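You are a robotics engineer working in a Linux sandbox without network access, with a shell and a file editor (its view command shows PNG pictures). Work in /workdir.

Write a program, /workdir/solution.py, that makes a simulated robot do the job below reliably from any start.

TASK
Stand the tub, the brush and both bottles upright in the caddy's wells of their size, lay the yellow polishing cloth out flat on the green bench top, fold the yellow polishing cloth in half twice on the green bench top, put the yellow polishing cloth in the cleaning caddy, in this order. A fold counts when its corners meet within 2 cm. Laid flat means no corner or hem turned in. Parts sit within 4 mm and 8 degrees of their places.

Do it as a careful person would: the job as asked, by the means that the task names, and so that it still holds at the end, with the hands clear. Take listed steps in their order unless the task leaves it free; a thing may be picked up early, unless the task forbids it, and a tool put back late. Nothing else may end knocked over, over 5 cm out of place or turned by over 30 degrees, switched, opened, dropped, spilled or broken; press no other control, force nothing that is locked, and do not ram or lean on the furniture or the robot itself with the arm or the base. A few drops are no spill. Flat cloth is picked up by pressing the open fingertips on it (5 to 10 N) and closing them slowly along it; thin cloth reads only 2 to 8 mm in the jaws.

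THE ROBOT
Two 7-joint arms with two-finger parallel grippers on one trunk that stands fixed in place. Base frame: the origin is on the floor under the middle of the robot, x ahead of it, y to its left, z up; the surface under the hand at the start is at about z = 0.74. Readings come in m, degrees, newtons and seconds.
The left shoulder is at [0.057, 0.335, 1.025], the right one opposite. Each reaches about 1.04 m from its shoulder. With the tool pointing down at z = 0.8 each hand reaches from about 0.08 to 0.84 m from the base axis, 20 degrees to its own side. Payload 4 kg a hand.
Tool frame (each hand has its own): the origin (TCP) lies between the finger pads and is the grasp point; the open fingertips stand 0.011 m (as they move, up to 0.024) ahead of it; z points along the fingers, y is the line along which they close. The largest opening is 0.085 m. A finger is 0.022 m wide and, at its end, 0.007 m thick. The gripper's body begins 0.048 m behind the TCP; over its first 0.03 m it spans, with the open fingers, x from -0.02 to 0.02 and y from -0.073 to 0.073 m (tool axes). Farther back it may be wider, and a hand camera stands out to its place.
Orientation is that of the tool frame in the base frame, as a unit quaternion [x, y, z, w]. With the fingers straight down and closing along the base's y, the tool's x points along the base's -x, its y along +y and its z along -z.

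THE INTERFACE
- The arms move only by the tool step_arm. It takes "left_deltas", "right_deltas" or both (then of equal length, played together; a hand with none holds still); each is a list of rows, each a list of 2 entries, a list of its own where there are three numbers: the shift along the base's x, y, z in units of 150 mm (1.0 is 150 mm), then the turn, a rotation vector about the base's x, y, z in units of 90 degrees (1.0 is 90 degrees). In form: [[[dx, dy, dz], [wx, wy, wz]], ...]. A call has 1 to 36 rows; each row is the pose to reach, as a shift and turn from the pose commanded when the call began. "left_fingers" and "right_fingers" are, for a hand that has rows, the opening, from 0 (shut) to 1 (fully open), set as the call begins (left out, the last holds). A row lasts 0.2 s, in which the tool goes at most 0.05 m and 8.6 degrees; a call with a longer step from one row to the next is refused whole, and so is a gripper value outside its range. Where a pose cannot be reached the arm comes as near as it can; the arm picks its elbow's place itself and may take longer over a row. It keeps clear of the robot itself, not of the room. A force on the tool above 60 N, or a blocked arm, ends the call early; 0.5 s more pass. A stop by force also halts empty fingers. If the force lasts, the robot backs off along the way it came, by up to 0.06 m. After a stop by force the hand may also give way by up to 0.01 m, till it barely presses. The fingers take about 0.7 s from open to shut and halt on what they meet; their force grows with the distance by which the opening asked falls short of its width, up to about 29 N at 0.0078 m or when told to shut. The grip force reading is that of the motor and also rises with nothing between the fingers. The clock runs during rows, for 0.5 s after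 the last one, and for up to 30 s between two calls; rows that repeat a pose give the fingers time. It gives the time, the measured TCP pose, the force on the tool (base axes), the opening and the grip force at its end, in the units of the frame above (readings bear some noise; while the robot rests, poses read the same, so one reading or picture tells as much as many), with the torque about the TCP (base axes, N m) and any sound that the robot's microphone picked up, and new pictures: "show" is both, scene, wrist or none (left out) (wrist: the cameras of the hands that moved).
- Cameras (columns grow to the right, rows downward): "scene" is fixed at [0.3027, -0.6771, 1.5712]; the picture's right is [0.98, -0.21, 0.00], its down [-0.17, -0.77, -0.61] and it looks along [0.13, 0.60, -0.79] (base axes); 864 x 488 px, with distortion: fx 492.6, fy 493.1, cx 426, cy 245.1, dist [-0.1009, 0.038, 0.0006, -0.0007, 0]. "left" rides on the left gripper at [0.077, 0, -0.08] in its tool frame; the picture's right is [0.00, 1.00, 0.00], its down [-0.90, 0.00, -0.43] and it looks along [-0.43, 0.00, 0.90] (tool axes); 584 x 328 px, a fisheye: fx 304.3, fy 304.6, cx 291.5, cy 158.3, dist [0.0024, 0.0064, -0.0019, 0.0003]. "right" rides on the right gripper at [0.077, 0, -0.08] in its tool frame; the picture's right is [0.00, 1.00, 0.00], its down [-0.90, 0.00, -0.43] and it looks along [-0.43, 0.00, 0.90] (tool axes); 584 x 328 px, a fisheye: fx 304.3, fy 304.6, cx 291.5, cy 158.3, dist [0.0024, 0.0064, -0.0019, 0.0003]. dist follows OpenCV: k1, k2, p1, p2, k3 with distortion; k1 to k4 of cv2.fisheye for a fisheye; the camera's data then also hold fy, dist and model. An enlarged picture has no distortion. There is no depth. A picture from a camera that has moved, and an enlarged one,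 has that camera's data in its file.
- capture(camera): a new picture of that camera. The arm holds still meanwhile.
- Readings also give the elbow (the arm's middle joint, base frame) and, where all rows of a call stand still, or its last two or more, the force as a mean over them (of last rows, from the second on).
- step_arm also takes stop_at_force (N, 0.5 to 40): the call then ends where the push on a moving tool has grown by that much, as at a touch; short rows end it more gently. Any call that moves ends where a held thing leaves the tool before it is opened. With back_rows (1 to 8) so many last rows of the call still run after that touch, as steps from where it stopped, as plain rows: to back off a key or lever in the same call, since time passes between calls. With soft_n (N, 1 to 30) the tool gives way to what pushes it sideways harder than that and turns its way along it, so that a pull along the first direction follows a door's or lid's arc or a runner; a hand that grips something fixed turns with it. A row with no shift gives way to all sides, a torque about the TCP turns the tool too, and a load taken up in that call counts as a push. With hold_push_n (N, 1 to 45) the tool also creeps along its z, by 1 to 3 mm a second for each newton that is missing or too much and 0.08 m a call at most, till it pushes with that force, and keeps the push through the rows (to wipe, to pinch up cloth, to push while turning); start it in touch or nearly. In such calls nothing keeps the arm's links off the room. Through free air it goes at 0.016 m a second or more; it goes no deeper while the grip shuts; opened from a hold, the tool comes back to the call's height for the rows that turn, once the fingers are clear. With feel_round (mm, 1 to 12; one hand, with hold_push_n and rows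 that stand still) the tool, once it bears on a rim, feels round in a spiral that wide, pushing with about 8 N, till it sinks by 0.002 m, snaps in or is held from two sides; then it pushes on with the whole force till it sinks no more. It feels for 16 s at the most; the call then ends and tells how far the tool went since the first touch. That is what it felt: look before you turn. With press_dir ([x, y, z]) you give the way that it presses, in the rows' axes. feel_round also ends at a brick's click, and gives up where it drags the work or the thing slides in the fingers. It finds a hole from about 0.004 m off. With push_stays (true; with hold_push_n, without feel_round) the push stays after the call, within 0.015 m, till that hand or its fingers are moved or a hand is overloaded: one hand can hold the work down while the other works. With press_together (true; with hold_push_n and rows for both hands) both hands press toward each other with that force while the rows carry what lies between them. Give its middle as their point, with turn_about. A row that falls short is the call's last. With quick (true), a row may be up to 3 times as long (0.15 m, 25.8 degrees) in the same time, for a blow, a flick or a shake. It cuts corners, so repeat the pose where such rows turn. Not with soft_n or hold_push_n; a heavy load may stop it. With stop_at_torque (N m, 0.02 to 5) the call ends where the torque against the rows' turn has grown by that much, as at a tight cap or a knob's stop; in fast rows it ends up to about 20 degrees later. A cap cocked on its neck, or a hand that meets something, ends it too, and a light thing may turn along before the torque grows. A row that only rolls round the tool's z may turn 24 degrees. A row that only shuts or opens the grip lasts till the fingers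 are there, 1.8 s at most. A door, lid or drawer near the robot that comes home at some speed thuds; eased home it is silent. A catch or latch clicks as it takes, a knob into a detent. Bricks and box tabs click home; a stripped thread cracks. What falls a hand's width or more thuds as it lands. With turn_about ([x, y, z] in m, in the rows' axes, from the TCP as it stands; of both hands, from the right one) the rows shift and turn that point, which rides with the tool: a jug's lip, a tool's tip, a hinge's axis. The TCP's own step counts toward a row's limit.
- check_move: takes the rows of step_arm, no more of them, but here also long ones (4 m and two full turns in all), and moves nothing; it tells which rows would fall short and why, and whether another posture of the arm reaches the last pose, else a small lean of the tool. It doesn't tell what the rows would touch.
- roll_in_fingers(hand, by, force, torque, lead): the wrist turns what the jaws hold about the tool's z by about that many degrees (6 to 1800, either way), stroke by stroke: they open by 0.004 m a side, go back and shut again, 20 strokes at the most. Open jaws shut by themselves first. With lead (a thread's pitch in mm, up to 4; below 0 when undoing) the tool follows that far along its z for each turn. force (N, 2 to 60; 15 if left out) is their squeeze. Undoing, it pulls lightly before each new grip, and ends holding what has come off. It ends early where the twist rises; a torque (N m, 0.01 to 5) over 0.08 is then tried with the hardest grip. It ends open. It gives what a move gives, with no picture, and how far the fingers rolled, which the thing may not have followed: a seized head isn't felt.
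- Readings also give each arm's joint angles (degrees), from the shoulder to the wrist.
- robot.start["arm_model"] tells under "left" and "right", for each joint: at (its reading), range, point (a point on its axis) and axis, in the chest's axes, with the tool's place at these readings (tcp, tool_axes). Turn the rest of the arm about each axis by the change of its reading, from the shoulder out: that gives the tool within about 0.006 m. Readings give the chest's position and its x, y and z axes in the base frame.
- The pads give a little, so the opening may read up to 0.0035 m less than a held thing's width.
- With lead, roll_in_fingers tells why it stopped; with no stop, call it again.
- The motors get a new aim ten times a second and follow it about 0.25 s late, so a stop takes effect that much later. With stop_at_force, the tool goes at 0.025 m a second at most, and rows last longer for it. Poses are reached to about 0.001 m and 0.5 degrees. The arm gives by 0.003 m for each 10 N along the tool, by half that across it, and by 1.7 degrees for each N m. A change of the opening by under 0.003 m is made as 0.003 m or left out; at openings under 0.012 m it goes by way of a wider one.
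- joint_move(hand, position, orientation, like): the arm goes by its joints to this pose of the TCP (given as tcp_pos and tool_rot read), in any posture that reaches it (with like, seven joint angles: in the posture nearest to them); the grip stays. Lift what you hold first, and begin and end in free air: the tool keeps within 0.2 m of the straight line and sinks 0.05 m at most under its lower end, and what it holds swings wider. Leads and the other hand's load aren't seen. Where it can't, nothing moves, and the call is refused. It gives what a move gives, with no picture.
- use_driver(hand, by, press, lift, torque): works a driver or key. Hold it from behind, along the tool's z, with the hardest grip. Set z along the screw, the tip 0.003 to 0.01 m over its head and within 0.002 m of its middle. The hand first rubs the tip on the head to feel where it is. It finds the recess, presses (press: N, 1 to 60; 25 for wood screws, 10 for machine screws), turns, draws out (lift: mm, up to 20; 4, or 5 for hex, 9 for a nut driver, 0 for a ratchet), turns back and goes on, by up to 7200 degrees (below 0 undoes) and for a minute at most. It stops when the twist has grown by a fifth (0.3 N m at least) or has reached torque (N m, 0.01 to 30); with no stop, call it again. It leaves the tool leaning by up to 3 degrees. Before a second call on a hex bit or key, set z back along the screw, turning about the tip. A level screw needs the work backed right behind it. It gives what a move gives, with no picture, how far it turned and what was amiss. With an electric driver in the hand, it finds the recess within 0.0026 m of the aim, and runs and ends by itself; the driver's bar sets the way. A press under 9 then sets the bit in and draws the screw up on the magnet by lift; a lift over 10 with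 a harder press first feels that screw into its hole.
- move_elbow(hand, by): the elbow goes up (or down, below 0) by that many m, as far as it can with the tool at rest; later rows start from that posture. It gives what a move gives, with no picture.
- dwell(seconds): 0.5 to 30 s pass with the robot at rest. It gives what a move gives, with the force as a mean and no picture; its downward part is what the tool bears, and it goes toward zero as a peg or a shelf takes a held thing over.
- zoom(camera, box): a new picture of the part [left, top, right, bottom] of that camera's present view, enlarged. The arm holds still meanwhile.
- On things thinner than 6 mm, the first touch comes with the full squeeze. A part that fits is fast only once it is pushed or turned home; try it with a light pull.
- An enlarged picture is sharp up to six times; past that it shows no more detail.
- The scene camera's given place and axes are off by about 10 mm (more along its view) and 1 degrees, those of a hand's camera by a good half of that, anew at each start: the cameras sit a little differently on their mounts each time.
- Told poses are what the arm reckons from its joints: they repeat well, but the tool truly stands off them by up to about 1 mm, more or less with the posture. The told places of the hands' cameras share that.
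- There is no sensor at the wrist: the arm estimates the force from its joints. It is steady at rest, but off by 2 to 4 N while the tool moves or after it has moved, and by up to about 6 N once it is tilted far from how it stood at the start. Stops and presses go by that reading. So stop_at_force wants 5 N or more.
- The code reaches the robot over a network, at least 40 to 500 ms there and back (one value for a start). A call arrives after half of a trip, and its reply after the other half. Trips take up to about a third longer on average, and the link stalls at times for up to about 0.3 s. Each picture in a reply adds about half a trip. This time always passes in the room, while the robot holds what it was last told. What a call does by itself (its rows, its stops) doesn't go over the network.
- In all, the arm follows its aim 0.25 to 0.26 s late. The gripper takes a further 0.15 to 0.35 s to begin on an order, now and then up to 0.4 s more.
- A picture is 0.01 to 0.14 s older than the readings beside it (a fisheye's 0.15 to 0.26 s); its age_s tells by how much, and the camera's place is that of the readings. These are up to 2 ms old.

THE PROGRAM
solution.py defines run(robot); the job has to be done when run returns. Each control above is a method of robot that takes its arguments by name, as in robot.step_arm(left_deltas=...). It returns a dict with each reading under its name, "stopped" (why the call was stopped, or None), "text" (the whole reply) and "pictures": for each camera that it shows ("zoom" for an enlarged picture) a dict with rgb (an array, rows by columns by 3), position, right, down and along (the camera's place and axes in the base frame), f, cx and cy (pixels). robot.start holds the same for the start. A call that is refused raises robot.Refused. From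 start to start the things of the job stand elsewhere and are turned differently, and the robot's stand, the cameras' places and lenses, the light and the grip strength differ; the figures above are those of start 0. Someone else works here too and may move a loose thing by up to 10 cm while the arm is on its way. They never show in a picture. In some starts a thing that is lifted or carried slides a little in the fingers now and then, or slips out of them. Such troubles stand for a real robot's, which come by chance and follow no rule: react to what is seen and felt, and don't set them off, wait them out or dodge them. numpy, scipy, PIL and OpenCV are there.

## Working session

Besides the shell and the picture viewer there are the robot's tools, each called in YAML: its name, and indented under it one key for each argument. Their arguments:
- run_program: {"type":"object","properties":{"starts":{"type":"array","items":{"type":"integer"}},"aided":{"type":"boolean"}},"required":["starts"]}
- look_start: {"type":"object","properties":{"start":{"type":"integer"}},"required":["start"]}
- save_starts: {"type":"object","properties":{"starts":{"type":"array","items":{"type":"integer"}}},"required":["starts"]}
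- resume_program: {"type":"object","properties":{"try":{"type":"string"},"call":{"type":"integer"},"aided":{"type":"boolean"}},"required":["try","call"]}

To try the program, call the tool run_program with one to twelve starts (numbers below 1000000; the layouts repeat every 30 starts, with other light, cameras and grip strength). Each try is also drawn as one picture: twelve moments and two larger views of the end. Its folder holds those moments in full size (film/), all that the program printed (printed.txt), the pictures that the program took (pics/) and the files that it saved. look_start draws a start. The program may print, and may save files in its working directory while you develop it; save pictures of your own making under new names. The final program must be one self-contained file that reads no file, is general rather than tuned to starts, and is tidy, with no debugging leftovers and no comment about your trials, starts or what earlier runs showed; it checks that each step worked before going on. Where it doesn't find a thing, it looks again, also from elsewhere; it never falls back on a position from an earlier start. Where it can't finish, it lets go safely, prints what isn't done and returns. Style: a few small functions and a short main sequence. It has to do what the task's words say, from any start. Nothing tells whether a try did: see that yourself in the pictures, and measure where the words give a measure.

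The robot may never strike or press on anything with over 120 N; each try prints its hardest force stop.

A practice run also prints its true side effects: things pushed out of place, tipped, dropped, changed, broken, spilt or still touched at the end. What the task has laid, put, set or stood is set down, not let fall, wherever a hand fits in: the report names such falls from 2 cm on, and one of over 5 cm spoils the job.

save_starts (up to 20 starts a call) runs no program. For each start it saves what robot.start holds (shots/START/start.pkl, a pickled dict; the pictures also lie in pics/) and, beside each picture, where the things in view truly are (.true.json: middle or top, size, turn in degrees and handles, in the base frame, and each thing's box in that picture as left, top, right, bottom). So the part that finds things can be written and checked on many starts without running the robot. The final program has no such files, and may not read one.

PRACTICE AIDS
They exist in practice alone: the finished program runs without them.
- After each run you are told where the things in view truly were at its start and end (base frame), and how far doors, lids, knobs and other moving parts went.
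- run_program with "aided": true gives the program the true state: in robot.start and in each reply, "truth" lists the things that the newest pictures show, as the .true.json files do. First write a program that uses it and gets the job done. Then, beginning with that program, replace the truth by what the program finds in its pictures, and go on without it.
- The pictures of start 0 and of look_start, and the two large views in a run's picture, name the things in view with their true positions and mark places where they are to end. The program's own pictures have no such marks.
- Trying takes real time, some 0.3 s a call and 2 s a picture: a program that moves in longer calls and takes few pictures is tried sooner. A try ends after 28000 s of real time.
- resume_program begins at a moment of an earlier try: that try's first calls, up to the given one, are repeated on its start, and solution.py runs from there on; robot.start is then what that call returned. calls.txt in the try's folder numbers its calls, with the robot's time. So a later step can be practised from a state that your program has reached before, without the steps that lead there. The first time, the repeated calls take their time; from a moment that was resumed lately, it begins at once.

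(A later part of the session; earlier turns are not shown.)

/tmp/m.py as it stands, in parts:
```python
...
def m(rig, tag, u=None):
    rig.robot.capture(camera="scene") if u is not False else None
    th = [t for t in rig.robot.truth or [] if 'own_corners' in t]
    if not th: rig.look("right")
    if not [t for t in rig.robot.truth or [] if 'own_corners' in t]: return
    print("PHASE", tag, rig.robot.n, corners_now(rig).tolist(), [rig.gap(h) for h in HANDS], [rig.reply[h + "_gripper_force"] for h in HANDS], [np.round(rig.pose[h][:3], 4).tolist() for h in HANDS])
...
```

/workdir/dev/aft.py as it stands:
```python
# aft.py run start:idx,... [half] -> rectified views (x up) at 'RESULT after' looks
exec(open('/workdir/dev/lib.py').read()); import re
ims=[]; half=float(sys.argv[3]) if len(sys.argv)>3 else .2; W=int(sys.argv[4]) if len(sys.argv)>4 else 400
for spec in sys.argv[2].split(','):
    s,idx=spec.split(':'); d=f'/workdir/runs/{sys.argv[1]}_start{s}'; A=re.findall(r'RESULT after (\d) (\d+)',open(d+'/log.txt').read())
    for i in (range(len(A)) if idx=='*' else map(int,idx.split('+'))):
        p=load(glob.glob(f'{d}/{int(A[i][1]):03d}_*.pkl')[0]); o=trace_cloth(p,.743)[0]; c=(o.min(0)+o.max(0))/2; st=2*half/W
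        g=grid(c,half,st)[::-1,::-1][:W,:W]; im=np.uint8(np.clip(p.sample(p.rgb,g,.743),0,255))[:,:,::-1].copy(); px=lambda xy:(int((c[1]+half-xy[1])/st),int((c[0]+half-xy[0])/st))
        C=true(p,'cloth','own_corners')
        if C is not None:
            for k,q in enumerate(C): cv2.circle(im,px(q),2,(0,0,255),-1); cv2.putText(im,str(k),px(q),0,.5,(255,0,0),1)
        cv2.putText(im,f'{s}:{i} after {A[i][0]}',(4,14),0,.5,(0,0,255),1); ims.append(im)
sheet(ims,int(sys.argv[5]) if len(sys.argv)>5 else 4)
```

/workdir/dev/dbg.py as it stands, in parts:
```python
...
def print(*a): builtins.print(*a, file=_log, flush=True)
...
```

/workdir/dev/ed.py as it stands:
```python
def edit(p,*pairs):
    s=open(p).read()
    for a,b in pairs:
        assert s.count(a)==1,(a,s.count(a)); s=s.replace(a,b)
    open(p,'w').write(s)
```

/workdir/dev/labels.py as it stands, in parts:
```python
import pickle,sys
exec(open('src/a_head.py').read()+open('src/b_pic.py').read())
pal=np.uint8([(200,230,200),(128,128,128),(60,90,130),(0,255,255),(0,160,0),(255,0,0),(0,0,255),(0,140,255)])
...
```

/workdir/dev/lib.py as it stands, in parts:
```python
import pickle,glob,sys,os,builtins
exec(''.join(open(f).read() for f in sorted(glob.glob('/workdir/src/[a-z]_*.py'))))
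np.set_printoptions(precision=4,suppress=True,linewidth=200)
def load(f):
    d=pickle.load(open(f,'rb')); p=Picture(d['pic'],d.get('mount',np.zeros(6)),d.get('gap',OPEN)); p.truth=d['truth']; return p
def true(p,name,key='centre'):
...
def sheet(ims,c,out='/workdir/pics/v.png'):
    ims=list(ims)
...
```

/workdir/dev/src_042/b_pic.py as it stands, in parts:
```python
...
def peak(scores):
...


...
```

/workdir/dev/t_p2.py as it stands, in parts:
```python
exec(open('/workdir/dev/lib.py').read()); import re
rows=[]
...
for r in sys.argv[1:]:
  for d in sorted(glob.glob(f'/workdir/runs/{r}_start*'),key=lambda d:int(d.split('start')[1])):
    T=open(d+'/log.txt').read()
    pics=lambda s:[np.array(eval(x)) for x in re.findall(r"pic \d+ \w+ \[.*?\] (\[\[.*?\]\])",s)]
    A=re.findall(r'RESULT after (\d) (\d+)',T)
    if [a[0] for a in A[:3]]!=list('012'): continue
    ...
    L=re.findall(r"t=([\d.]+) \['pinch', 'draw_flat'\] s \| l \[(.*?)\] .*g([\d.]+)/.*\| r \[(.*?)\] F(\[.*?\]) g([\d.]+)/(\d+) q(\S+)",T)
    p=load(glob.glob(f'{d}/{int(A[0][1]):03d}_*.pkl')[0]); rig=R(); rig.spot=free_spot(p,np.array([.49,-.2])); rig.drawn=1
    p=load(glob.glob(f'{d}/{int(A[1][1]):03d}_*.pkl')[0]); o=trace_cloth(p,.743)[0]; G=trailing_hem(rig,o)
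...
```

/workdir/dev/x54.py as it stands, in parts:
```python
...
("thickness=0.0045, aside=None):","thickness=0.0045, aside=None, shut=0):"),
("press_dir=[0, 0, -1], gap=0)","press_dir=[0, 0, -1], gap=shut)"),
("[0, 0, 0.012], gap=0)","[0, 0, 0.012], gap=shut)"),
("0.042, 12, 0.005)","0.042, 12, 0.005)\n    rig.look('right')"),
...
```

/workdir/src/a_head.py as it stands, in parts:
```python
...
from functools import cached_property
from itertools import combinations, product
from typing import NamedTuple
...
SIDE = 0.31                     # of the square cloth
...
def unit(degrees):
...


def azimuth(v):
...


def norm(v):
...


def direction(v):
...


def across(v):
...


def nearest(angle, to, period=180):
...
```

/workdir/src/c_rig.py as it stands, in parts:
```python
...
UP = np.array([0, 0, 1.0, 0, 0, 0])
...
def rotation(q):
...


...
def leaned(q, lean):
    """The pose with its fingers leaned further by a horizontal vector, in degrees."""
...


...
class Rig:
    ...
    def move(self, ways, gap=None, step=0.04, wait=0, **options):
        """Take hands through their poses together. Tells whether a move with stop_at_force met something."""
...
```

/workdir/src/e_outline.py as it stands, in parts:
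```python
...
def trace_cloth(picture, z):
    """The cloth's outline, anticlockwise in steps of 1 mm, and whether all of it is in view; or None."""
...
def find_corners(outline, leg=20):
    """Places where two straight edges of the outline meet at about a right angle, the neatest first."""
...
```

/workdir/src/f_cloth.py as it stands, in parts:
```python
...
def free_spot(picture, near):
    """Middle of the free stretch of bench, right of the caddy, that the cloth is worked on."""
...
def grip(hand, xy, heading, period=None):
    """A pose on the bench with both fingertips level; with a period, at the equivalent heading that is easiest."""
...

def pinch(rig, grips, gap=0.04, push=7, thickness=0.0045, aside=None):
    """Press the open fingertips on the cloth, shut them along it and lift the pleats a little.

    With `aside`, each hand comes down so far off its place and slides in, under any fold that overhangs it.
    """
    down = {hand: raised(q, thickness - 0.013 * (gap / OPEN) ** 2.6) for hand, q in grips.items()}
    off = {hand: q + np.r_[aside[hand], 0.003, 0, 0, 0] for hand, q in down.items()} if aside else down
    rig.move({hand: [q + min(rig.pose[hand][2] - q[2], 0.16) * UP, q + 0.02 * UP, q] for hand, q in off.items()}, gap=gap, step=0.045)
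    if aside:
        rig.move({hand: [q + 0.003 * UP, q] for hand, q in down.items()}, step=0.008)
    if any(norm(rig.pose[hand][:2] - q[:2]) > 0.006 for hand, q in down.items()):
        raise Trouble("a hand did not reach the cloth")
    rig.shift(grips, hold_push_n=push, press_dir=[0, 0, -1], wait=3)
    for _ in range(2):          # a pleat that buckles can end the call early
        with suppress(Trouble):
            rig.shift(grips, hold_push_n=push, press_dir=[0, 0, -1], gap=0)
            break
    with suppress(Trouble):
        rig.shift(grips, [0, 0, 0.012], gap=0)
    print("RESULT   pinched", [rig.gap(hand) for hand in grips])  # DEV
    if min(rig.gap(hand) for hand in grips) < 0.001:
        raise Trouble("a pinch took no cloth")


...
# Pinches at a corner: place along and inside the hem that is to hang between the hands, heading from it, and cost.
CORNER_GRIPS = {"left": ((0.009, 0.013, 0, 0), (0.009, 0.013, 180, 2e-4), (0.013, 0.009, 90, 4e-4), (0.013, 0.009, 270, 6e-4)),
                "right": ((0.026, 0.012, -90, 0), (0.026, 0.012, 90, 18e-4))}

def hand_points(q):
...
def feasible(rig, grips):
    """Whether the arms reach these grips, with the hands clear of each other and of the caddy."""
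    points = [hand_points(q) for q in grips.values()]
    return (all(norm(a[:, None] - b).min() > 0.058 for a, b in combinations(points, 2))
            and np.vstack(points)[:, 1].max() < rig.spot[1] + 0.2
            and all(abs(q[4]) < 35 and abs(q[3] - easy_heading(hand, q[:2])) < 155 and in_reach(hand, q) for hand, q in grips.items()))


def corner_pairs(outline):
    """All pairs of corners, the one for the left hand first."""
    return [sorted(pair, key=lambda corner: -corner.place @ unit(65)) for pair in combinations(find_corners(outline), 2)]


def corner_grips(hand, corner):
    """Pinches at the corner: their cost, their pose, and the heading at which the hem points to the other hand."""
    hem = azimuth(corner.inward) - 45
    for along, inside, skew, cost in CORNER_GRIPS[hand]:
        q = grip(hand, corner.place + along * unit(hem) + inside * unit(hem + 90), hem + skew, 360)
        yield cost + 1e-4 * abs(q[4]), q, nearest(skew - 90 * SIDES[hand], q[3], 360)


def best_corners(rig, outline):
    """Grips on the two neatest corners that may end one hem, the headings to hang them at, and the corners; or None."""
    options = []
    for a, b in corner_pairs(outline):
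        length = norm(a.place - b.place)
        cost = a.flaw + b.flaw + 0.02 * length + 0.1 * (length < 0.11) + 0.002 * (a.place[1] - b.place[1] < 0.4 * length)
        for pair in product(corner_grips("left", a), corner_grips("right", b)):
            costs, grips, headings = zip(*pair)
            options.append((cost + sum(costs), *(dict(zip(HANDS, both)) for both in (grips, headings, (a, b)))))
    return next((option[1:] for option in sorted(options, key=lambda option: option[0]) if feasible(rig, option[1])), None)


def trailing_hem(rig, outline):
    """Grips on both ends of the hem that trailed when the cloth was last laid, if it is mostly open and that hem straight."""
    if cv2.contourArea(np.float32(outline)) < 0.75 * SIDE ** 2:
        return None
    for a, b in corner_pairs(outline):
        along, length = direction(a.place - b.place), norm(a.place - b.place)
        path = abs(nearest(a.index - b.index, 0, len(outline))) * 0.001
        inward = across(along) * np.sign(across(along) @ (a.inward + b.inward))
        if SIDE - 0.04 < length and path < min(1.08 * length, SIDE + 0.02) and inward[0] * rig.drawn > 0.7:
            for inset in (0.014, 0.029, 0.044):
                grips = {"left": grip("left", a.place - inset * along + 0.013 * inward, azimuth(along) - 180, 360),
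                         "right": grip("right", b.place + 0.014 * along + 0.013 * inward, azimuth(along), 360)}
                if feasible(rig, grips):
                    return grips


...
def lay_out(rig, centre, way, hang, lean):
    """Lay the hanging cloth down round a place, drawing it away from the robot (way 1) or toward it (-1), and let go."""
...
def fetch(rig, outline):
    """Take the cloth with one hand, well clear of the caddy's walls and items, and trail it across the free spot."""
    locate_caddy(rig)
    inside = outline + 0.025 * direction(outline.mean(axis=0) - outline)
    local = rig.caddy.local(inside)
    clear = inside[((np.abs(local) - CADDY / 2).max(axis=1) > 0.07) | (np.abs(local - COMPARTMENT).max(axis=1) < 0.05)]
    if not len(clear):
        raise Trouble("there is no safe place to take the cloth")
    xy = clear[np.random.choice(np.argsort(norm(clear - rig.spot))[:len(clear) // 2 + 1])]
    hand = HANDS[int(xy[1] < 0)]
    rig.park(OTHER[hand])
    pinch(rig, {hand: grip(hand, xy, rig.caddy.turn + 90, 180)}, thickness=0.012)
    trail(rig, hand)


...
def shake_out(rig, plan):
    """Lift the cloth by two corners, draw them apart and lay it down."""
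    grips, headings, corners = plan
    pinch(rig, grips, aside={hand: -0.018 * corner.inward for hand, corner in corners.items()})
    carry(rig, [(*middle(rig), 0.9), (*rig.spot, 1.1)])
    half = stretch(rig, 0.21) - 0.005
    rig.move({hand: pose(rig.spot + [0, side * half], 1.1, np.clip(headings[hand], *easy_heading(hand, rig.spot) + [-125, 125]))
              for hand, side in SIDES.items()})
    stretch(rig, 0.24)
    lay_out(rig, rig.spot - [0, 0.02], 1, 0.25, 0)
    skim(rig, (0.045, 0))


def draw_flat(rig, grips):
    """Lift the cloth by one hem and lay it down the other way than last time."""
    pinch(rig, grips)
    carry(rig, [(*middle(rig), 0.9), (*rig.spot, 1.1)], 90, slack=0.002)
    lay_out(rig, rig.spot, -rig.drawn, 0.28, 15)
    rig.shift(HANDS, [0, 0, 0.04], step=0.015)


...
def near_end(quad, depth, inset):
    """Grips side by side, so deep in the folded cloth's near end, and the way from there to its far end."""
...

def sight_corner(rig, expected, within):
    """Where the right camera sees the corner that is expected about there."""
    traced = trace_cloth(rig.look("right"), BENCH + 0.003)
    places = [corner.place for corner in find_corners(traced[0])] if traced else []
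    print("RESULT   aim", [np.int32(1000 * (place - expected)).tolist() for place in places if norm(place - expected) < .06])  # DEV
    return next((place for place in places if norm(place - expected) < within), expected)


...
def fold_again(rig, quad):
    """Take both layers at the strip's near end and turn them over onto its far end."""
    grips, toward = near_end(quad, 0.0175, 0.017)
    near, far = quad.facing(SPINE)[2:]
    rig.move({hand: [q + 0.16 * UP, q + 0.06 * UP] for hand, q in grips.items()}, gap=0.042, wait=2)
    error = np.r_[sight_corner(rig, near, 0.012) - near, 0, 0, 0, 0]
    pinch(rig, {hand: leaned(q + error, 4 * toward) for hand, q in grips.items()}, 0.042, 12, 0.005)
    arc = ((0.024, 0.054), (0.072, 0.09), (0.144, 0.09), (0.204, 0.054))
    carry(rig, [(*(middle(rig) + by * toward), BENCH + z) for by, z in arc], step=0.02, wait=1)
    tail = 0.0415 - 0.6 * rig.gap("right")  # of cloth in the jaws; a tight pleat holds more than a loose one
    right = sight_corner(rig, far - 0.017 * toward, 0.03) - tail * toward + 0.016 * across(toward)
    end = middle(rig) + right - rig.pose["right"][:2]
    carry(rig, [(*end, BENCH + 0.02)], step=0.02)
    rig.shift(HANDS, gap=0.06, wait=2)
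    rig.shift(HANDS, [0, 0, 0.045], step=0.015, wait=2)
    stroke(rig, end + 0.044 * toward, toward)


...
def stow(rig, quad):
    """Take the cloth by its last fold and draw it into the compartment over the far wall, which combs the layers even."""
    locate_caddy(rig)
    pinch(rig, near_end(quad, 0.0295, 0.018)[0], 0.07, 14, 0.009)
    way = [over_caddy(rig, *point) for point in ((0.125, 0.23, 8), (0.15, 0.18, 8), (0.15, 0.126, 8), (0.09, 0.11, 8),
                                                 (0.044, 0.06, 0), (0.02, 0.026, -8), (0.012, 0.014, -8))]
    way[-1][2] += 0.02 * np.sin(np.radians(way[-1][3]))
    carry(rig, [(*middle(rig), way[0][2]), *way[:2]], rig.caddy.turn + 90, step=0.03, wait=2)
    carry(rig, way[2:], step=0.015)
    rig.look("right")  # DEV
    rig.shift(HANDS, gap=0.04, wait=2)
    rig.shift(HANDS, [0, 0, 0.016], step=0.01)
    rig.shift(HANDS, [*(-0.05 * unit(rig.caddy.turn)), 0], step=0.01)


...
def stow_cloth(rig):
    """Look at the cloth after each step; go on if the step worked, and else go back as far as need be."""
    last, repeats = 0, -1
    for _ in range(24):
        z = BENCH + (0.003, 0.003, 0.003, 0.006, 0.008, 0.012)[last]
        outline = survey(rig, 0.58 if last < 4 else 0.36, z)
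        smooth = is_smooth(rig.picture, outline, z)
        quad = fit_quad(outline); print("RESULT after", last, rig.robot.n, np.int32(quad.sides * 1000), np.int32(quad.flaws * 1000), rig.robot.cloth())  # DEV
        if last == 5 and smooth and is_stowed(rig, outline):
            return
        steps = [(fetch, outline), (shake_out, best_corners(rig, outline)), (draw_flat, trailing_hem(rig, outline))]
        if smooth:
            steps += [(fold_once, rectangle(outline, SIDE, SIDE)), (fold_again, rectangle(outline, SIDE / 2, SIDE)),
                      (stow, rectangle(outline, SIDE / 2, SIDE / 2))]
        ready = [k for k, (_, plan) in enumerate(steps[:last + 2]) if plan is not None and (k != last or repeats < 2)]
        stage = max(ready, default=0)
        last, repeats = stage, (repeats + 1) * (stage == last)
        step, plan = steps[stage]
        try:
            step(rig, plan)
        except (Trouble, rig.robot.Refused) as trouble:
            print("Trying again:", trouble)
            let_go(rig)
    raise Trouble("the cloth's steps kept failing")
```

```bash
cd /workdir && cat > dev/t_c2.py <<'EOF'
exec(open('/workdir/dev/lib.py').read()); import re
rows=[]
class R: pass
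for r in sys.argv[1:]:
  for d in sorted(glob.glob(f'/workdir/runs/{r}_start*'),key=lambda d:int(d.split('start')[1])):
    T=open(d+'/log.txt').read()
    pics=lambda s:[np.array(eval(x)) for x in re.findall(r"pic \d+ \w+ \[.*?\] (\[\[.*?\]\])",s)]
    A=re.findall(r'RESULT after (\d) (\d+)',T); ok=[a[0] for a in A[:4]]==list('0123')
    ms=list(re.finditer('RESULT after',T)); S=[pics(T[:m.start()])[-1]*1000-[0,0,740.5] for m in ms[:4]]
    if len(S)<4: continue
    T1=T[:ms[1].start()]
    L=re.findall(r"t=([\d.]+) \['pinch', 'shake_out'\] s \| l \[(.*?)\] .*g([\d.]+)/(\d+).*\| r \[(.*?)\] F(\[.*?\]) g([\d.]+)/(\d+) q(\S+)",T1)
    p=load(glob.glob(f'{d}/{int(A[0][1]):03d}_*.pkl')[0]); o=trace_cloth(p,.743)[0]
    rig=R(); rig.spot=free_spot(p,np.array([.49,-.2])); G,Hd,K=best_corners(rig,o); q=G['left']; k=K['left']
    if len(L)<3: continue
    H=np.array(L[2][1].split(),float)+rotation(q).apply([0,0,.024]); h=(H[:2]*1000-S[0][2,:2]); n=np.linalg.norm; hem=azimuth(k.inward)-45; F=S[2]
    rows.append((h[0],f"{d.split('/')[-1].replace('start',''):7s} hem{hem:4.0f} hd{q[3]:4.0f} p{q[4]:4.0f} seen{np.int32(k.place*1000-S[0][2,:2])} xy({h[0]:3.0f},{h[1]:3.0f}) g{L[-1][2]} | p1 e12{n(S[1][1]-S[1][2]):4.0f} z{S[1][2,2]:3.0f}| flat z2{F[2,2]:3.0f} e12{n(F[1]-F[2]):4.0f} {'' if ok else 'NOT FLAT'}"))
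for r in sorted(rows): print(r[1])
EOF
python3 dev/t_c2.py 048 049 050 051 053 054 | tr -s ' ' | paste - -
```

```text
048_14 hem 7 hd -83 p 3 seen[1 2] xy( 4, 14) g1.5 | p1 e12 310 z 6| flat z2 6 e12 307 	048_11 hem 9 hd 9 p 0 seen[-3 1] xy( 4, 15) g2.4 | p1 e12 277 z 4| flat z2 12 e12 304 
051_11 hem 9 hd 9 p 0 seen[-2 0] xy( 4, 14) g2.4 | p1 e12 284 z 12| flat z2 16 e12 300 	050_11 hem 9 hd 9 p 0 seen[-2 0] xy( 4, 14) g2.4 | p1 e12 292 z 16| flat z2 12 e12 305 
054_11 hem 8 hd 8 p 0 seen[-2 1] xy( 4, 15) g2.4 | p1 e12 301 z 12| flat z2 2 e12 308 	053_11 hem 11 hd 11 p 0 seen[-2 0] xy( 5, 15) g2.4 | p1 e12 300 z 12| flat z2 2 e12 305 
048_3 hem 12 hd 12 p 0 seen[0 1] xy( 6, 16) g2.4 | p1 e12 293 z 14| flat z2 0 e12 309 	053_3 hem 8 hd 8 p 0 seen[0 2] xy( 7, 15) g2.9 | p1 e12 219 z 10| flat z2 0 e12 307 
051_3 hem 10 hd 10 p 0 seen[0 1] xy( 7, 15) g2.9 | p1 e12 238 z 24| flat z2 0 e12 309 	054_18 hem 9 hd 9 p 0 seen[ 0 -1] xy( 7, 12) g1.9 | p1 e12 277 z 2| flat z2 12 e12 303 
049_18 hem 7 hd 7 p 0 seen[ 0 -1] xy( 7, 11) g1.9 | p1 e12 181 z 0| flat z2 12 e12 248 NOT FLAT	054_3 hem 7 hd 7 p 0 seen[0 2] xy( 7, 16) g2.9 | p1 e12 279 z 8| flat z2 0 e12 308 NOT FLAT
050_3 hem 9 hd 9 p 0 seen[0 1] xy( 7, 16) g2.4 | p1 e12 291 z 12| flat z2 0 e12 307 	049_22 hem 7 hd 7 p 0 seen[0 1] xy( 7, 15) g2.4 | p1 e12 255 z 22| flat z2 0 e12 311 
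049_7 hem 9 hd 9 p 0 seen[1 0] xy( 8, 14) g2.4 | p1 e12 244 z 34| flat z2 0 e12 306 	048_13 hem 8 hd 8 p 0 seen[0 3] xy( 8, 16) g2.4 | p1 e12 286 z 8| flat z2 10 e12 305 
049_1 hem 10 hd 10 p 0 seen[1 0] xy( 8, 13) g2.4 | p1 e12 281 z 14| flat z2 2 e12 305 	053_5 hem 11 hd 11 p 0 seen[2 0] xy( 8, 13) g2.4 | p1 e12 287 z 12| flat z2 2 e12 308 
048_23 hem 11 hd 11 p 0 seen[2 3] xy( 8, 17) g2.8 | p1 e12 284 z 12| flat z2 12 e12 303 	054_15 hem 7 hd 7 p 0 seen[1 0] xy( 8, 14) g2.2 | p1 e12 275 z 4| flat z2 14 e12 301 
054_23 hem 7 hd 7 p 0 seen[1 4] xy( 8, 18) g2.4 | p1 e12 289 z 14| flat z2 2 e12 307 	050_5 hem 9 hd 9 p 0 seen[1 0] xy( 9, 13) g2.4 | p1 e12 287 z 10| flat z2 2 e12 304 
053_15 hem 9 hd 9 p 0 seen[1 0] xy( 9, 14) g3.0 | p1 e12 298 z 12| flat z2 0 e12 305 	051_15 hem 6 hd 6 p 0 seen[1 0] xy( 9, 14) g1.9 | p1 e12 278 z 12| flat z2 8 e12 306 
048_8 hem 10 hd 10 p 0 seen[2 0] xy( 9, 15) g2.7 | p1 e12 268 z 6| flat z2 0 e12 306 	049_5 hem 8 hd 8 p 0 seen[1 0] xy( 9, 13) g0.9 | p1 e12 182 z 4| flat z2 0 e12 187 NOT FLAT
048_9 hem 9 hd 9 p 0 seen[2 0] xy( 9, 14) g2.2 | p1 e12 294 z 12| flat z2 8 e12 306 	050_15 hem 7 hd 7 p 0 seen[1 0] xy( 9, 13) g0.7 | p1 e12 165 z 0| flat z2 8 e12 299 NOT FLAT
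051_23 hem 10 hd 10 p 0 seen[1 3] xy( 9, 17) g2.4 | p1 e12 248 z 10| flat z2 8 e12 308 	054_7 hem 11 hd 11 p 0 seen[2 0] xy( 9, 14) g2.4 | p1 e12 278 z 14| flat z2 8 e12 306 
050_23 hem 7 hd 7 p 0 seen[0 4] xy( 9, 18) g2.8 | p1 e12 233 z 30| flat z2 0 e12 307 	049_19 hem 10 hd 10 p 6 seen[1 1] xy( 9, 15) g2.0 | p1 e12 260 z 32| flat z2 12 e12 304 
053_8 hem 10 hd 10 p 0 seen[2 0] xy( 9, 14) g2.4 | p1 e12 308 z 10| flat z2 8 e12 294 NOT FLAT	049_15 hem 7 hd 7 p 0 seen[1 0] xy( 10, 14) g1.9 | p1 e12 294 z 0| flat z2 0 e12 309 
051_5 hem 8 hd 8 p 0 seen[1 0] xy( 10, 13) g2.0 | p1 e12 261 z 0| flat z2 12 e12 303 	051_8 hem 7 hd 7 p 0 seen[1 1] xy( 10, 14) g1.6 | p1 e12 206 z 0| flat z2 2 e12 305 NOT FLAT
049_12 hem 10 hd 10 p 0 seen[1 0] xy( 10, 14) g2.0 | p1 e12 262 z 18| flat z2 12 e12 300 	053_23 hem 11 hd 11 p 0 seen[2 3] xy( 10, 18) g2.8 | p1 e12 287 z 10| flat z2 12 e12 305 
053_17 hem 8 hd 8 p 0 seen[2 2] xy( 10, 16) g2.0 | p1 e12 299 z 14| flat z2 12 e12 303 	049_2 hem 10 hd 10 p 0 seen[3 0] xy( 10, 14) g2.0 | p1 e12 309 z 6| flat z2 0 e12 308 
050_8 hem 9 hd 9 p 0 seen[2 0] xy( 10, 15) g2.7 | p1 e12 280 z 22| flat z2 0 e12 293 NOT FLAT	049_21 hem 8 hd 8 p 7 seen[3 0] xy( 10, 15) g2.3 | p1 e12 230 z 8| flat z2 0 e12 309 
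051_17 hem 11 hd 11 p 0 seen[3 2] xy( 10, 16) g2.8 | p1 e12 291 z 0| flat z2 0 e12 304 	048_16 hem 10 hd 10 p 0 seen[3 1] xy( 11, 16) g2.7 | p1 e12 297 z 8| flat z2 0 e12 307 
048_17 hem 9 hd 9 p 0 seen[3 2] xy( 11, 16) g2.0 | p1 e12 308 z 0| flat z2 0 e12 302 	050_17 hem 10 hd 10 p 0 seen[3 2] xy( 11, 15) g2.5 | p1 e12 293 z 10| flat z2 4 e12 308 
054_17 hem 8 hd 8 p 0 seen[2 2] xy( 11, 15) g2.5 | p1 e12 282 z 12| flat z2 0 e12 307 	048_24 hem 7 hd -83 p 12 seen[ 0 -1] xy( 11, 9) g2.4 | p1 e12 266 z 28| flat z2 14 e12 308 
054_24 hem 9 hd -81 p 12 seen[ 0 -1] xy( 11, 9) g2.4 | p1 e12 291 z 30| flat z2 12 e12 306 	050_24 hem 7 hd -83 p 12 seen[ 0 -1] xy( 12, 9) g2.0 | p1 e12 292 z 30| flat z2 12 e12 306 
050_6 hem 8 hd 8 p 0 seen[4 1] xy( 12, 14) g10.2 | p1 e12 295 z 14| flat z2 8 e12 302 	053_6 hem 8 hd 8 p 0 seen[4 1] xy( 12, 14) g2.6 | p1 e12 239 z 0| flat z2 0 e12 309 NOT FLAT
051_10 hem 11 hd 11 p 0 seen[5 3] xy( 12, 17) g2.8 | p1 e12 267 z 22| flat z2 0 e12 309 	049_20 hem 11 hd 11 p 0 seen[4 2] xy( 12, 16) g2.7 | p1 e12 301 z 6| flat z2 0 e12 307 
054_6 hem 8 hd 8 p 0 seen[4 1] xy( 12, 14) g1.3 | p1 e12 189 z 0| flat z2 0 e12 188 NOT FLAT	051_6 hem 11 hd 11 p 0 seen[4 0] xy( 12, 14) g10.9 | p1 e12 309 z 4| flat z2 0 e12 308 
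049_6 hem 7 hd 7 p 0 seen[4 1] xy( 12, 14) g1.9 | p1 e12 258 z 10| flat z2 18 e12 305 	053_10 hem 10 hd 10 p 0 seen[5 3] xy( 12, 17) g2.4 | p1 e12 286 z 2| flat z2 2 e12 302 
051_24 hem 10 hd -80 p 12 seen[ 0 -1] xy( 12, 9) g2.0 | p1 e12 301 z 26| flat z2 10 e12 308 	054_10 hem 11 hd 11 p 0 seen[5 3] xy( 12, 17) g2.8 | p1 e12 237 z 28| flat z2 0 e12 306 
048_4 hem 9 hd -81 p 4 seen[1 0] xy( 13, 10) g2.1 | p1 e12 288 z 32| flat z2 8 e12 306 	053_24 hem 7 hd -83 p 12 seen[ 0 -1] xy( 13, 9) g2.4 | p1 e12 306 z 14| flat z2 14 e12 304 
053_4 hem 9 hd -81 p 4 seen[0 0] xy( 13, 10) g2.1 | p1 e12 309 z 4| flat z2 10 e12 308 	048_10 hem 8 hd 8 p 0 seen[4 3] xy( 13, 18) g2.8 | p1 e12 238 z 22| flat z2 0 e12 307 
050_4 hem 11 hd -79 p 4 seen[1 0] xy( 13, 10) g2.1 | p1 e12 285 z 32| flat z2 12 e12 304 	054_4 hem 9 hd -81 p 4 seen[0 0] xy( 13, 10) g2.1 | p1 e12 295 z 30| flat z2 10 e12 303 
050_10 hem 10 hd 10 p 0 seen[5 3] xy( 13, 18) g3.2 | p1 e12 301 z 8| flat z2 8 e12 306 	054_14 hem 8 hd -82 p 4 seen[2 2] xy( 13, 12) g2.0 | p1 e12 289 z 32| flat z2 10 e12 307 
053_14 hem 8 hd -82 p 4 seen[1 2] xy( 13, 12) g2.0 | p1 e12 288 z 32| flat z2 10 e12 306 	050_14 hem 9 hd -81 p 4 seen[2 1] xy( 14, 12) g2.4 | p1 e12 288 z 32| flat z2 12 e12 305 
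```

```bash
cd /workdir && python3 dev/aft.py 050 8:1+2+3 .2 330 3 && cp pics/v.png pics/a.png && python3 dev/aft.py 051 8:1+2+3 .2 330 3 && cp pics/v.png pics/b.png && python3 dev/aft.py 053 8:1+2+3 .2 330 3 && cp pics/v.png pics/c.png && python3 dev/aft.py 054 3:1+2+3 .2 330 3 && python3 -c "
import cv2,numpy as np
cv2.imwrite('pics/v.png',np.vstack([cv2.imread(f'pics/{n}.png') for n in 'abcv']))"
```

```text
(no output)
```

View /workdir/pics/v.png

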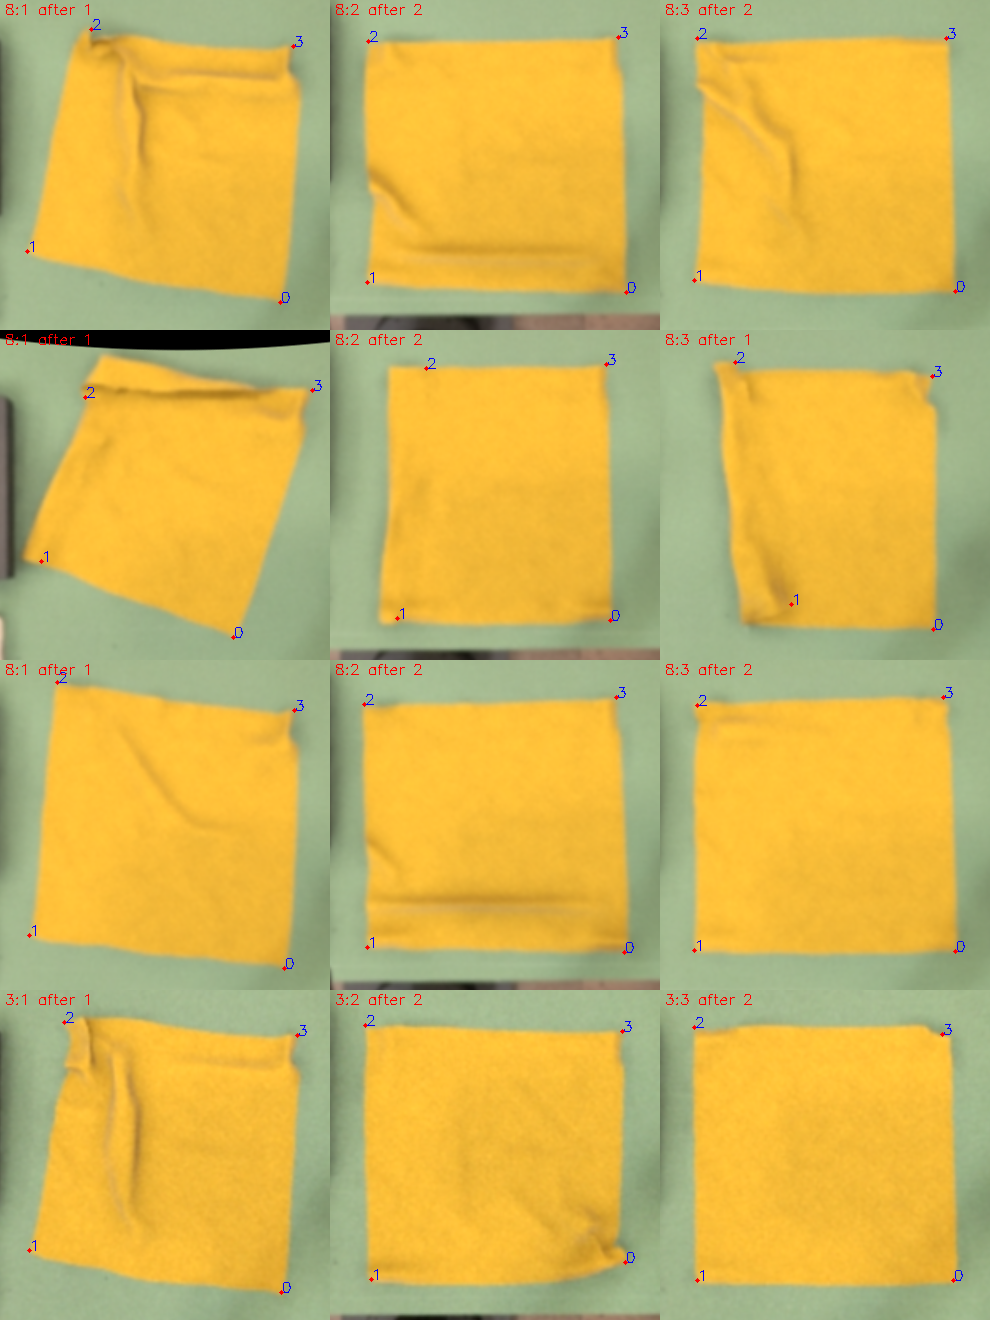

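```bash
cd /workdir && python3 dev/t_f8.py 048 049 051 054 | cut -c1-120; cat > dev/t_clr.py <<'EOF'
exec(open('/workdir/dev/lib.py').read()); import re
class R: pass
def clr(G):
    P=[hand_points(q) for q in G.values()]; D=norm(P[0][:,None]-P[1]); return '%.0f %s'%(1000*D.min(),peak(-D)),np.int32([G[h][3] for h in G]),np.int32([G[h][4] for h in G]),int(1000*norm(G['left'][:2]-G['right'][:2]))
for spec in sys.argv[1:]:
    r,s,i=spec.split(':'); d=f'/workdir/runs/{r}_start{s}'; A=re.findall(r'RESULT after (\d) (\d+)',open(d+'/log.txt').read())
    rig=R(); p=load(glob.glob(f'{d}/{int(A[0][1]):03d}_*.pkl')[0]); rig.spot=free_spot(p,np.array([.49,-.2]))
    p=load(glob.glob(f'{d}/{int(A[int(i)][1]):03d}_*.pkl')[0]); o=trace_cloth(p,.743)[0]; b=best_corners(rig,o); print(spec,*(clr(b[0]) if b else ['none']))
EOF
python3 dev/t_clr.py 054:24:6 054:11:5 054:23:7 054:24:4 054:24:5 054:11:4 054:23:6 054:23:8 054:4:0 054:14:0 054:24:0 054:10:0 054:11:0 054:18:0 054:3:0 054:7:0 049:21:0 049:19:0
```

```text
048_11   G42 c2 out -7.6 in 34.4 lat 10 | c1 out-10.5 in 31.5 lat 12 z  1| g  7.2 c2-c1   7      end 16
054_23   G43 c2 out -7.3 in 35.7 lat 17 | c1 out-10.2 in 32.8 lat 19 z  1| g  4.9 c2-c1   5      end 14
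048_4    G41 c2 out -5.5 in 35.8 lat  8 | c1 out -7.8 in 33.5 lat 11 z  3| g  3.2 c2-c1  11      end 19
049_18   G40 c2 out -4.3 in 36.0 lat 10 | c1 out -7.2 in 33.1 lat 12 z  1| g  7.1 c2-c1   4      end 15
051_23   G43 c2 out -6.5 in 36.2 lat 17 | c1 out-11.9 in 30.8 lat 17 z  3| g  4.6 c2-c1   6      end 12
051_3    G43 c2 out -6.3 in 36.5 lat 15 | c1 out-12.1 in 30.7 lat 19 z  1| g 10.3 c2-c1  18      end 16
048_3    G40 c2 out -3.5 in 36.9 lat 12 | c1 out -7.7 in 32.7 lat 14 z  1| g  4.8 c2-c1   6      end 11
054_10   G43 c2 out -6.1 in 37.1 lat 10 | c1 out -6.3 in 36.9 lat 22 z 10| g  2.8 c2-c1  19      end 16
051_17   G43 c2 out -5.6 in 37.2 lat 18 | c1 out-10.8 in 32.0 lat 23 z  1| g  9.2 c2-c1  16      end 16
054_18   G43 c2 out -5.6 in 37.2 lat 15 | c1 out-10.4 in 32.4 lat 19 z  1| g  8.1 c2-c1   9      end 34
048_13   G41 c2 out -3.9 in 37.4 lat 14 | c1 out -8.3 in 33.0 lat 14 z  3| g 11.2 c2-c1 127 LOST end 13
054_3    G42 c2 out -4.6 in 37.8 lat 14 | c1 out-11.3 in 31.1 lat 18 z  1| g 11.2 c2-c1  20      end 27
049_2    G41 c2 out -2.9 in 37.9 lat 10 | c1 out -5.6 in 35.2 lat 15 z  1| g  4.8 c2-c1   5      end 14
054_17   G42 c2 out -4.4 in 37.9 lat 18 | c1 out -8.9 in 33.4 lat 22 z  1| g  8.7 c2-c1   7      end 17
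049_22   G41 c2 out -2.9 in 37.9 lat 12 | c1 out -6.7 in 34.1 lat 13 z  1| g  2.9 c2-c1  28 LOST end 10
048_10   G41 c2 out -2.9 in 38.3 lat 10 | c1 out -4.9 in 36.3 lat 15 z  1| g  5.6 c2-c1   7      end 16
054_14   G43 c2 out -4.8 in 38.4 lat 13 | c1 out -6.2 in 37.0 lat 17 z  3| g 11.6 c2-c1   7      end 15
048_24   G40 c2 out -2.0 in 38.4 lat 10 | c1 out -5.5 in 34.9 lat 11 z  1| g  7.6 c2-c1   6      end 19
048_8    G40 c2 out -1.9 in 38.5 lat 12 | c1 out -8.3 in 32.1 lat 15 z  1| g  2.4 c2-c1   6      end 18
049_19   G40 c2 out -1.8 in 38.6 lat 12 | c1 out -7.9 in 32.5 lat 14 z  1| g  3.6 c2-c1   7      end 15
054_4    G43 c2 out -4.1 in 38.6 lat 15 | c1 out -9.1 in 33.6 lat 18 z  3| g 11.5 c2-c1   8      end 22
054_15   G44 c2 out -5.3 in 38.7 lat 16 | c1 out -8.8 in 35.2 lat 17 z  3| g  6.3 c2-c1   7      end 16
054_11   G44 c2 out -5.2 in 38.7 lat 14 | c1 out-10.3 in 33.6 lat 17 z  1| g  7.6 c2-c1  19      end 14
048_23   G41 c2 out -2.6 in 38.7 lat 15 | c1 out -8.3 in 33.0 lat 16 z  2| g  4.9 c2-c1   7      end 15
051_4    G42 c2 out -3.6 in 38.7 lat 17 | c1 out -9.6 in 32.7 lat 19 z  2| g  2.8 c2-c1  18      end 14
054_7    G43 c2 out -3.4 in 39.3 lat 16 | c1 out -8.6 in 34.1 lat 18 z  1| g  3.1 c2-c1  27 LOST end 13
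051_11   G44 c2 out -4.5 in 39.4 lat 16 | c1 out-11.1 in 32.8 lat 13 z  3| g 10.8 c2-c1  19      end 15
049_21   G41 c2 out -1.6 in 39.4 lat  8 | c1 out -6.2 in 34.8 lat 15 z  1| g  4.2 c2-c1   7      end 14
048_14   G42 c2 out -2.4 in 39.6 lat 11 | c1 out -5.6 in 36.4 lat 14 z  3| g 10.0 c2-c1  68 LOST end 25
051_10   G43 c2 out -2.9 in 39.9 lat 14 | c1 out -5.9 in 36.9 lat 19 z  1| g 12.4 c2-c1  20      end 19
051_24   G42 c2 out -2.0 in 40.0 lat 15 | c1 out -5.2 in 36.8 lat 18 z  2| g 10.8 c2-c1 106 LOST end 16
048_17   G41 c2 out -0.8 in 40.1 lat 17 | c1 out -9.3 in 31.6 lat 14 z  4| g  7.3 c2-c1  20      end 17
048_16   G41 c2 out -1.3 in 40.1 lat 13 | c1 out -6.4 in 35.0 lat 15 z  1| g  8.4 c2-c1   9      end 17
051_5    G43 c2 out -2.9 in 40.2 lat 15 | c1 out -6.1 in 37.0 lat 18 z  1| g  4.0 c2-c1   6      end 14
051_6    G44 c2 out -4.0 in 40.2 lat 16 | c1 out -6.3 in 37.9 lat 20 z  1| g  4.8 c2-c1   6      end 13
049_6    G42 c2 out -1.2 in 40.4 lat 12 | c1 out -3.8 in 37.8 lat 13 z  1| g  2.6 c2-c1  89 LOST end 106
049_7    G41 c2 out -0.8 in 40.5 lat 10 | c1 out -6.7 in 34.6 lat 14 z  1| g  9.1 c2-c1  19      end 15
048_9    G41 c2 out -0.6 in 40.5 lat  9 | c1 out -5.5 in 35.6 lat 14 z  1| g  3.7 c2-c1   5      end 16
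049_1    G42 c2 out -1.9 in 40.5 lat 10 | c1 out -5.1 in 37.3 lat 13 z  1| g 11.2 c2-c1  81 LOST end 17
049_15   G41 c2 out -0.9 in 40.5 lat 10 | c1 out -7.0 in 34.4 lat 15 z  1| g  3.3 c2-c1  23      end 24
051_14   G44 c2 out -3.7 in 40.7 lat 14 | c1 out -5.1 in 39.3 lat 18 z  1| g  4.4 c2-c1   6      end 17
049_20   G42 c2 out -1.1 in 40.9 lat 13 | c1 out -4.6 in 37.4 lat 17 z  1| g  4.4 c2-c1   8      end 16
049_12   G42 c2 out -0.1 in 41.4 lat 14 | c1 out -7.4 in 34.1 lat 13 z  3| g  4.5 c2-c1   4      end 11
051_15   G44 c2 out -0.2 in 43.5 lat 12 | c1 out -3.2 in 40.5 lat 17 z  1| g  2.2 c2-c1  20      end 17
054_24   G51 c2 out -6.5 in 44.7 lat 14 | c1 out -9.4 in 41.8 lat 16 z  1| g  4.0 c2-c1  22      end 17
054:24:6 59 (np.int64(3), np.int64(1)) [ -99 -107] [0 0] 132
054:11:5 62 (np.int64(3), np.int64(1)) [-100 -100] [0 0] 134
054:23:7 63 (np.int64(3), np.int64(1)) [-104  -69] [0 0] 133
054:24:4 70 (np.int64(3), np.int64(1)) [-115 -105] [1 0] 139
054:24:5 79 (np.int64(0), np.int64(0)) [-13 -99] [12  0] 128
054:11:4 67 (np.int64(3), np.int64(1)) [-115 -105] [0 0] 139
054:23:6 77 (np.int64(3), np.int64(0)) [-158  204] [0 0] 153
054:23:8 59 (np.int64(2), np.int64(2)) [-146  -66] [0 0] 130
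054:4:0 78 (np.int64(3), np.int64(1)) [-80 -40] [4 0] 122
054:14:0 77 (np.int64(3), np.int64(0)) [-81 -40] [3 0] 122
054:24:0 89 (np.int64(3), np.int64(1)) [-80 -41] [11  0] 122
054:10:0 83 (np.int64(3), np.int64(2)) [ 10 -39] [0 0] 127
054:11:0 82 (np.int64(3), np.int64(2)) [  8 -41] [0 0] 128
054:18:0 83 (np.int64(3), np.int64(2)) [  8 -40] [0 0] 128
054:3:0 80 (np.int64(3), np.int64(2)) [  6 -41] [0 0] 128
054:7:0 84 (np.int64(3), np.int64(2)) [ 11 -40] [0 0] 127
049:21:0 92 (np.int64(3), np.int64(2)) [  8 -41] [7 0] 128
049:19:0 91 (np.int64(3), np.int64(2)) [  9 -40] [6 0] 127
```

```bash
cd /workdir && cp -r src src_054 && python3 - <<'EOF'
exec(open('dev/ed.py').read())
edit('src/a_head.py',("from itertools import combinations, product","from itertools import combinations, permutations, product"))
s=open('src/f_cloth.py').read()
def cut(name):
    i=s.index(f'def {name}('); j=s.index('\n\n\n',i)+3; return s[i:j]
sight=cut('sight_corner')
edit('src/f_cloth.py',(sight,''),
('def pinch(rig, grips, gap=0.04, push=7, thickness=0.0045, aside=None):', sight+'''def aimed(rig, grips, corner):
    """The grips, set right by a close look at the corner that the right hand is to take."""
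    rig.move({hand: [q + 0.16 * UP, q + 0.065 * UP] for hand, q in grips.items()}, gap=0.042, wait=2)
    error = np.r_[sight_corner(rig, corner, 0.012) - corner, 0, 0, 0, 0]
    return {hand: q + error for hand, q in grips.items()}


def pinch(rig, grips, gap=0.04, push=7, thickness=0.0045, aside=None, shut=0.0):'''),
("press_dir=[0, 0, -1], gap=0)","press_dir=[0, 0, -1], gap=shut)"),
("[0, 0, 0.012], gap=0)","[0, 0, 0.012], gap=shut)"),
('''{"left": ((0.009, 0.013, 0, 0), (0.009, 0.013, 180, 2e-4), (0.013, 0.009, 90, 4e-4), (0.013, 0.009, 270, 6e-4)),
                "right": ((0.026, 0.012, -90, 0), (0.026, 0.012, 90, 18e-4))}''',
'''{"left": ((0.0095, 0.0155, 0, 0), (0.0095, 0.0155, 180, 2e-4), (0.014, 0.0095, 90, 4e-4), (0.014, 0.0095, 270, 6e-4)),
                "right": ((0.028, 0.015, -90, 0), (0.028, 0.015, 90, 18e-4))}'''),
("> 0.058 for","> 0.069 for"),
(cut('corner_pairs'),''),
("    for a, b in corner_pairs(outline):\n        length = norm(a.place - b.place)\n        cost",
 "    for a, b in combinations(sorted(find_corners(outline), key=lambda corner: -corner.place @ unit(65)), 2):\n        length = norm(a.place - b.place)\n        cost"),
("    return next((option[1:] for option in sorted(options, key=lambda option: option[0]) if feasible(rig, option[1])), None)\n","    return cheapest(rig, options)\n"),
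('def corner_grips(hand, corner):','''def cheapest(rig, options):
    """Of options (cost, grips, ...), the cheapest that is feasible, without its cost; or None."""
    return next((option[1:] for option in sorted(options, key=lambda option: option[0]) if feasible(rig, option[1])), None)


def corner_grips(hand, corner):'''),
(cut('trailing_hem'),'''def best_hem(rig, outline):
    """If the cloth is mostly open, grips on a whole straight hem, best the one that trailed last, and the way to draw it."""
    if cv2.contourArea(np.float32(outline)) < 0.62 * SIDE ** 2:
        return None
    options = []
    for a, b in permutations(find_corners(outline), 2):
        along, length = direction(a.place - b.place), norm(a.place - b.place)
        path = abs(nearest(a.index - b.index, 0, len(outline))) * 0.001
        way = np.sign(across(along) @ (a.inward + b.inward))
        inward = way * across(along)
        if SIDE - 0.04 < length and path < min(1.08 * length, SIDE + 0.02) and along[1] > -0.3 and inward[0] * rig.drawn > -0.5:
            for inset in (0.014, 0.029, 0.044):
                grips = {"left": grip("left", a.place - inset * along + 0.013 * inward, azimuth(along) - 180, 360),
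                         "right": grip("right", b.place + 0.016 * along + 0.013 * inward, azimuth(along), 360)}
                options.append((inset / 4 - length - inward[0] * rig.drawn / 30 - along[1] / 100, grips, way))
    return cheapest(rig, options)


'''),
("rig.caddy.turn + 90, 180)}, thickness=0.012)","rig.caddy.turn + 90, 180)}, 0.028, thickness=0.007)"),
('"""Take the cloth with one hand, well clear','"""Take the cloth\'s top layer with one hand, well clear'),
("    pinch(rig, grips, aside=","    pinch(rig, aimed(rig, grips, corners[\"right\"].place), aside="),
('''def draw_flat(rig, grips):
    """Lift the cloth by one hem and lay it down the other way than last time."""
''','''def draw_flat(rig, plan):
    """Lift the cloth by one hem and lay it down with that hem leading."""
    grips, way = plan
'''),
("lay_out(rig, rig.spot, -rig.drawn, 0.28, 15)","lay_out(rig, rig.spot, way, 0.28, 15)"),
('''    rig.move({hand: [q + 0.16 * UP, q + 0.06 * UP] for hand, q in grips.items()}, gap=0.042, wait=2)
    error = np.r_[sight_corner(rig, near, 0.012) - near, 0, 0, 0, 0]
    pinch(rig, {hand: leaned(q + error, 4 * toward) for hand, q in grips.items()}, 0.042, 12, 0.005)
''','''    pinch(rig, {hand: leaned(q, 4 * toward) for hand, q in aimed(rig, grips, near).items()}, 0.042, 12, 0.005)
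'''),
("near_end(quad, 0.0175, 0.017)","near_end(quad, 0.0163, 0.017)"),
("[0], 0.07, 14, 0.009)","[0], 0.07, 14, 0.009, shut=0.0065)"),
("(shake_out, best_corners(rig, outline)), (draw_flat, trailing_hem(rig, outline))]","(shake_out, best_corners(rig, outline) if last < 3 else None), (draw_flat, best_hem(rig, outline))]"),
)
EOF
cat > dev/t_plan.py <<'EOF'
exec(open('/workdir/dev/lib.py').read()); import re
class R: pass
for r in sys.argv[1:]:
  for d in sorted(glob.glob(f'/workdir/runs/{r}_start*'),key=lambda d:int(d.split('start')[1])):
    A=re.findall(r'RESULT after (\d) (\d+)',open(d+'/log.txt').read()); out=[]
    rig=R(); p=load(glob.glob(f'{d}/{int(A[0][1]):03d}_*.pkl')[0]); rig.spot=free_spot(p,np.array([.49,-.2])); rig.drawn=1
    for i,(k,n) in enumerate(A):
        if k not in '012' or (k=='2' and i==2): continue
        o=trace_cloth(load(glob.glob(f'{d}/{int(n):03d}_*.pkl')[0]),.743)[0]
        if i==0: b=best_corners(rig,o); out.append('C%d,%d'%(b[0]['left'][3],b[0]['right'][3]) if b else 'C-none'); continue
        h=best_hem(rig,o); out.append(f"{i}:"+('%d/%d/%d'%(azimuth(h[0]['left'][:2]-h[0]['right'][:2]),1000*norm(h[0]['left'][:2]-h[0]['right'][:2]),h[1]) if h else '-'))
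    print(d.split('/')[-1],*out)
EOF
python3 dev/t_plan.py 051 052 054
```

```text
051_start3 C9,-39 1:78/279/-1
051_start4 C-82,-40 1:- 2:72/279/-1 3:89/281/-1
051_start5 C8,-41 1:81/280/-1
051_start6 C10,-38 1:85/277/-1
051_start8 C7,-42 1:162/278/-1 3:6/283/-1 4:174/280/1 5:97/249/-1 6:- 7:-
051_start10 C11,-39 1:83/273/-1
051_start11 C9,-41 1:85/284/-1
051_start14 C-82,-40 1:- 2:- 3:72/281/-1 4:90/284/-1
051_start15 C6,-42 1:83/278/-1
051_start17 C10,-41 1:82/277/-1
051_start23 C9,-42 1:80/280/-1
051_start24 C-80,-39 1:71/278/-1
052_start150 C-81,-41 1:72/277/-1
052_start151 C8,-40 1:82/279/-1
052_start152 C5,-41 1:82/281/-1
052_start153 C8,-41 1:80/280/-1
052_start154 C-80,-41 1:71/281/-1
052_start155 C8,-43 1:77/278/-1
052_start156 C7,-41 1:81/276/-1
052_start157 C8,-39 1:80/256/-1
052_start158 C7,-41 1:79/278/-1
052_start159 C9,-42 1:86/280/-1
052_start160 C8,-39 1:76/278/-1
052_start161 C10,-43 1:81/275/-1 3:89/279/-1
054_start3 C6,-41 1:80/276/-1 3:89/278/-1
054_start4 C-80,-40 1:69/281/-1
054_start6 C7,-41 1:- 2:- 3:- 4:- 5:8/278/-1 6:3/280/-1 7:8/254/-1 8:- 9:101/277/-1 10:113/281/-1 11:109/276/-1 12:92/273/-1 13:90/276/-1 14:91/275/-1
054_start7 C11,-40 1:83/282/-1
054_start10 C10,-39 1:82/278/-1
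054_start11 C8,-41 1:84/281/-1 5:- 6:- 7:- 8:- 9:- 10:- 11:165/282/1 12:- 13:- 14:92/247/-1
054_start14 C-81,-40 1:71/281/-1
054_start15 C6,-41 1:86/279/-1
054_start17 C7,-42 1:84/276/-1
054_start18 C8,-40 1:84/282/-1
054_start23 C7,-43 1:85/281/-1 6:- 7:- 8:- 9:- 10:- 11:171/256/-1 12:175/251/1 13:177/241/1 14:177/240/1
054_start24 C-80,-41 1:70/278/-1 5:- 6:- 7:- 8:- 9:- 10:- 11:- 12:- 13:- 14:-
```

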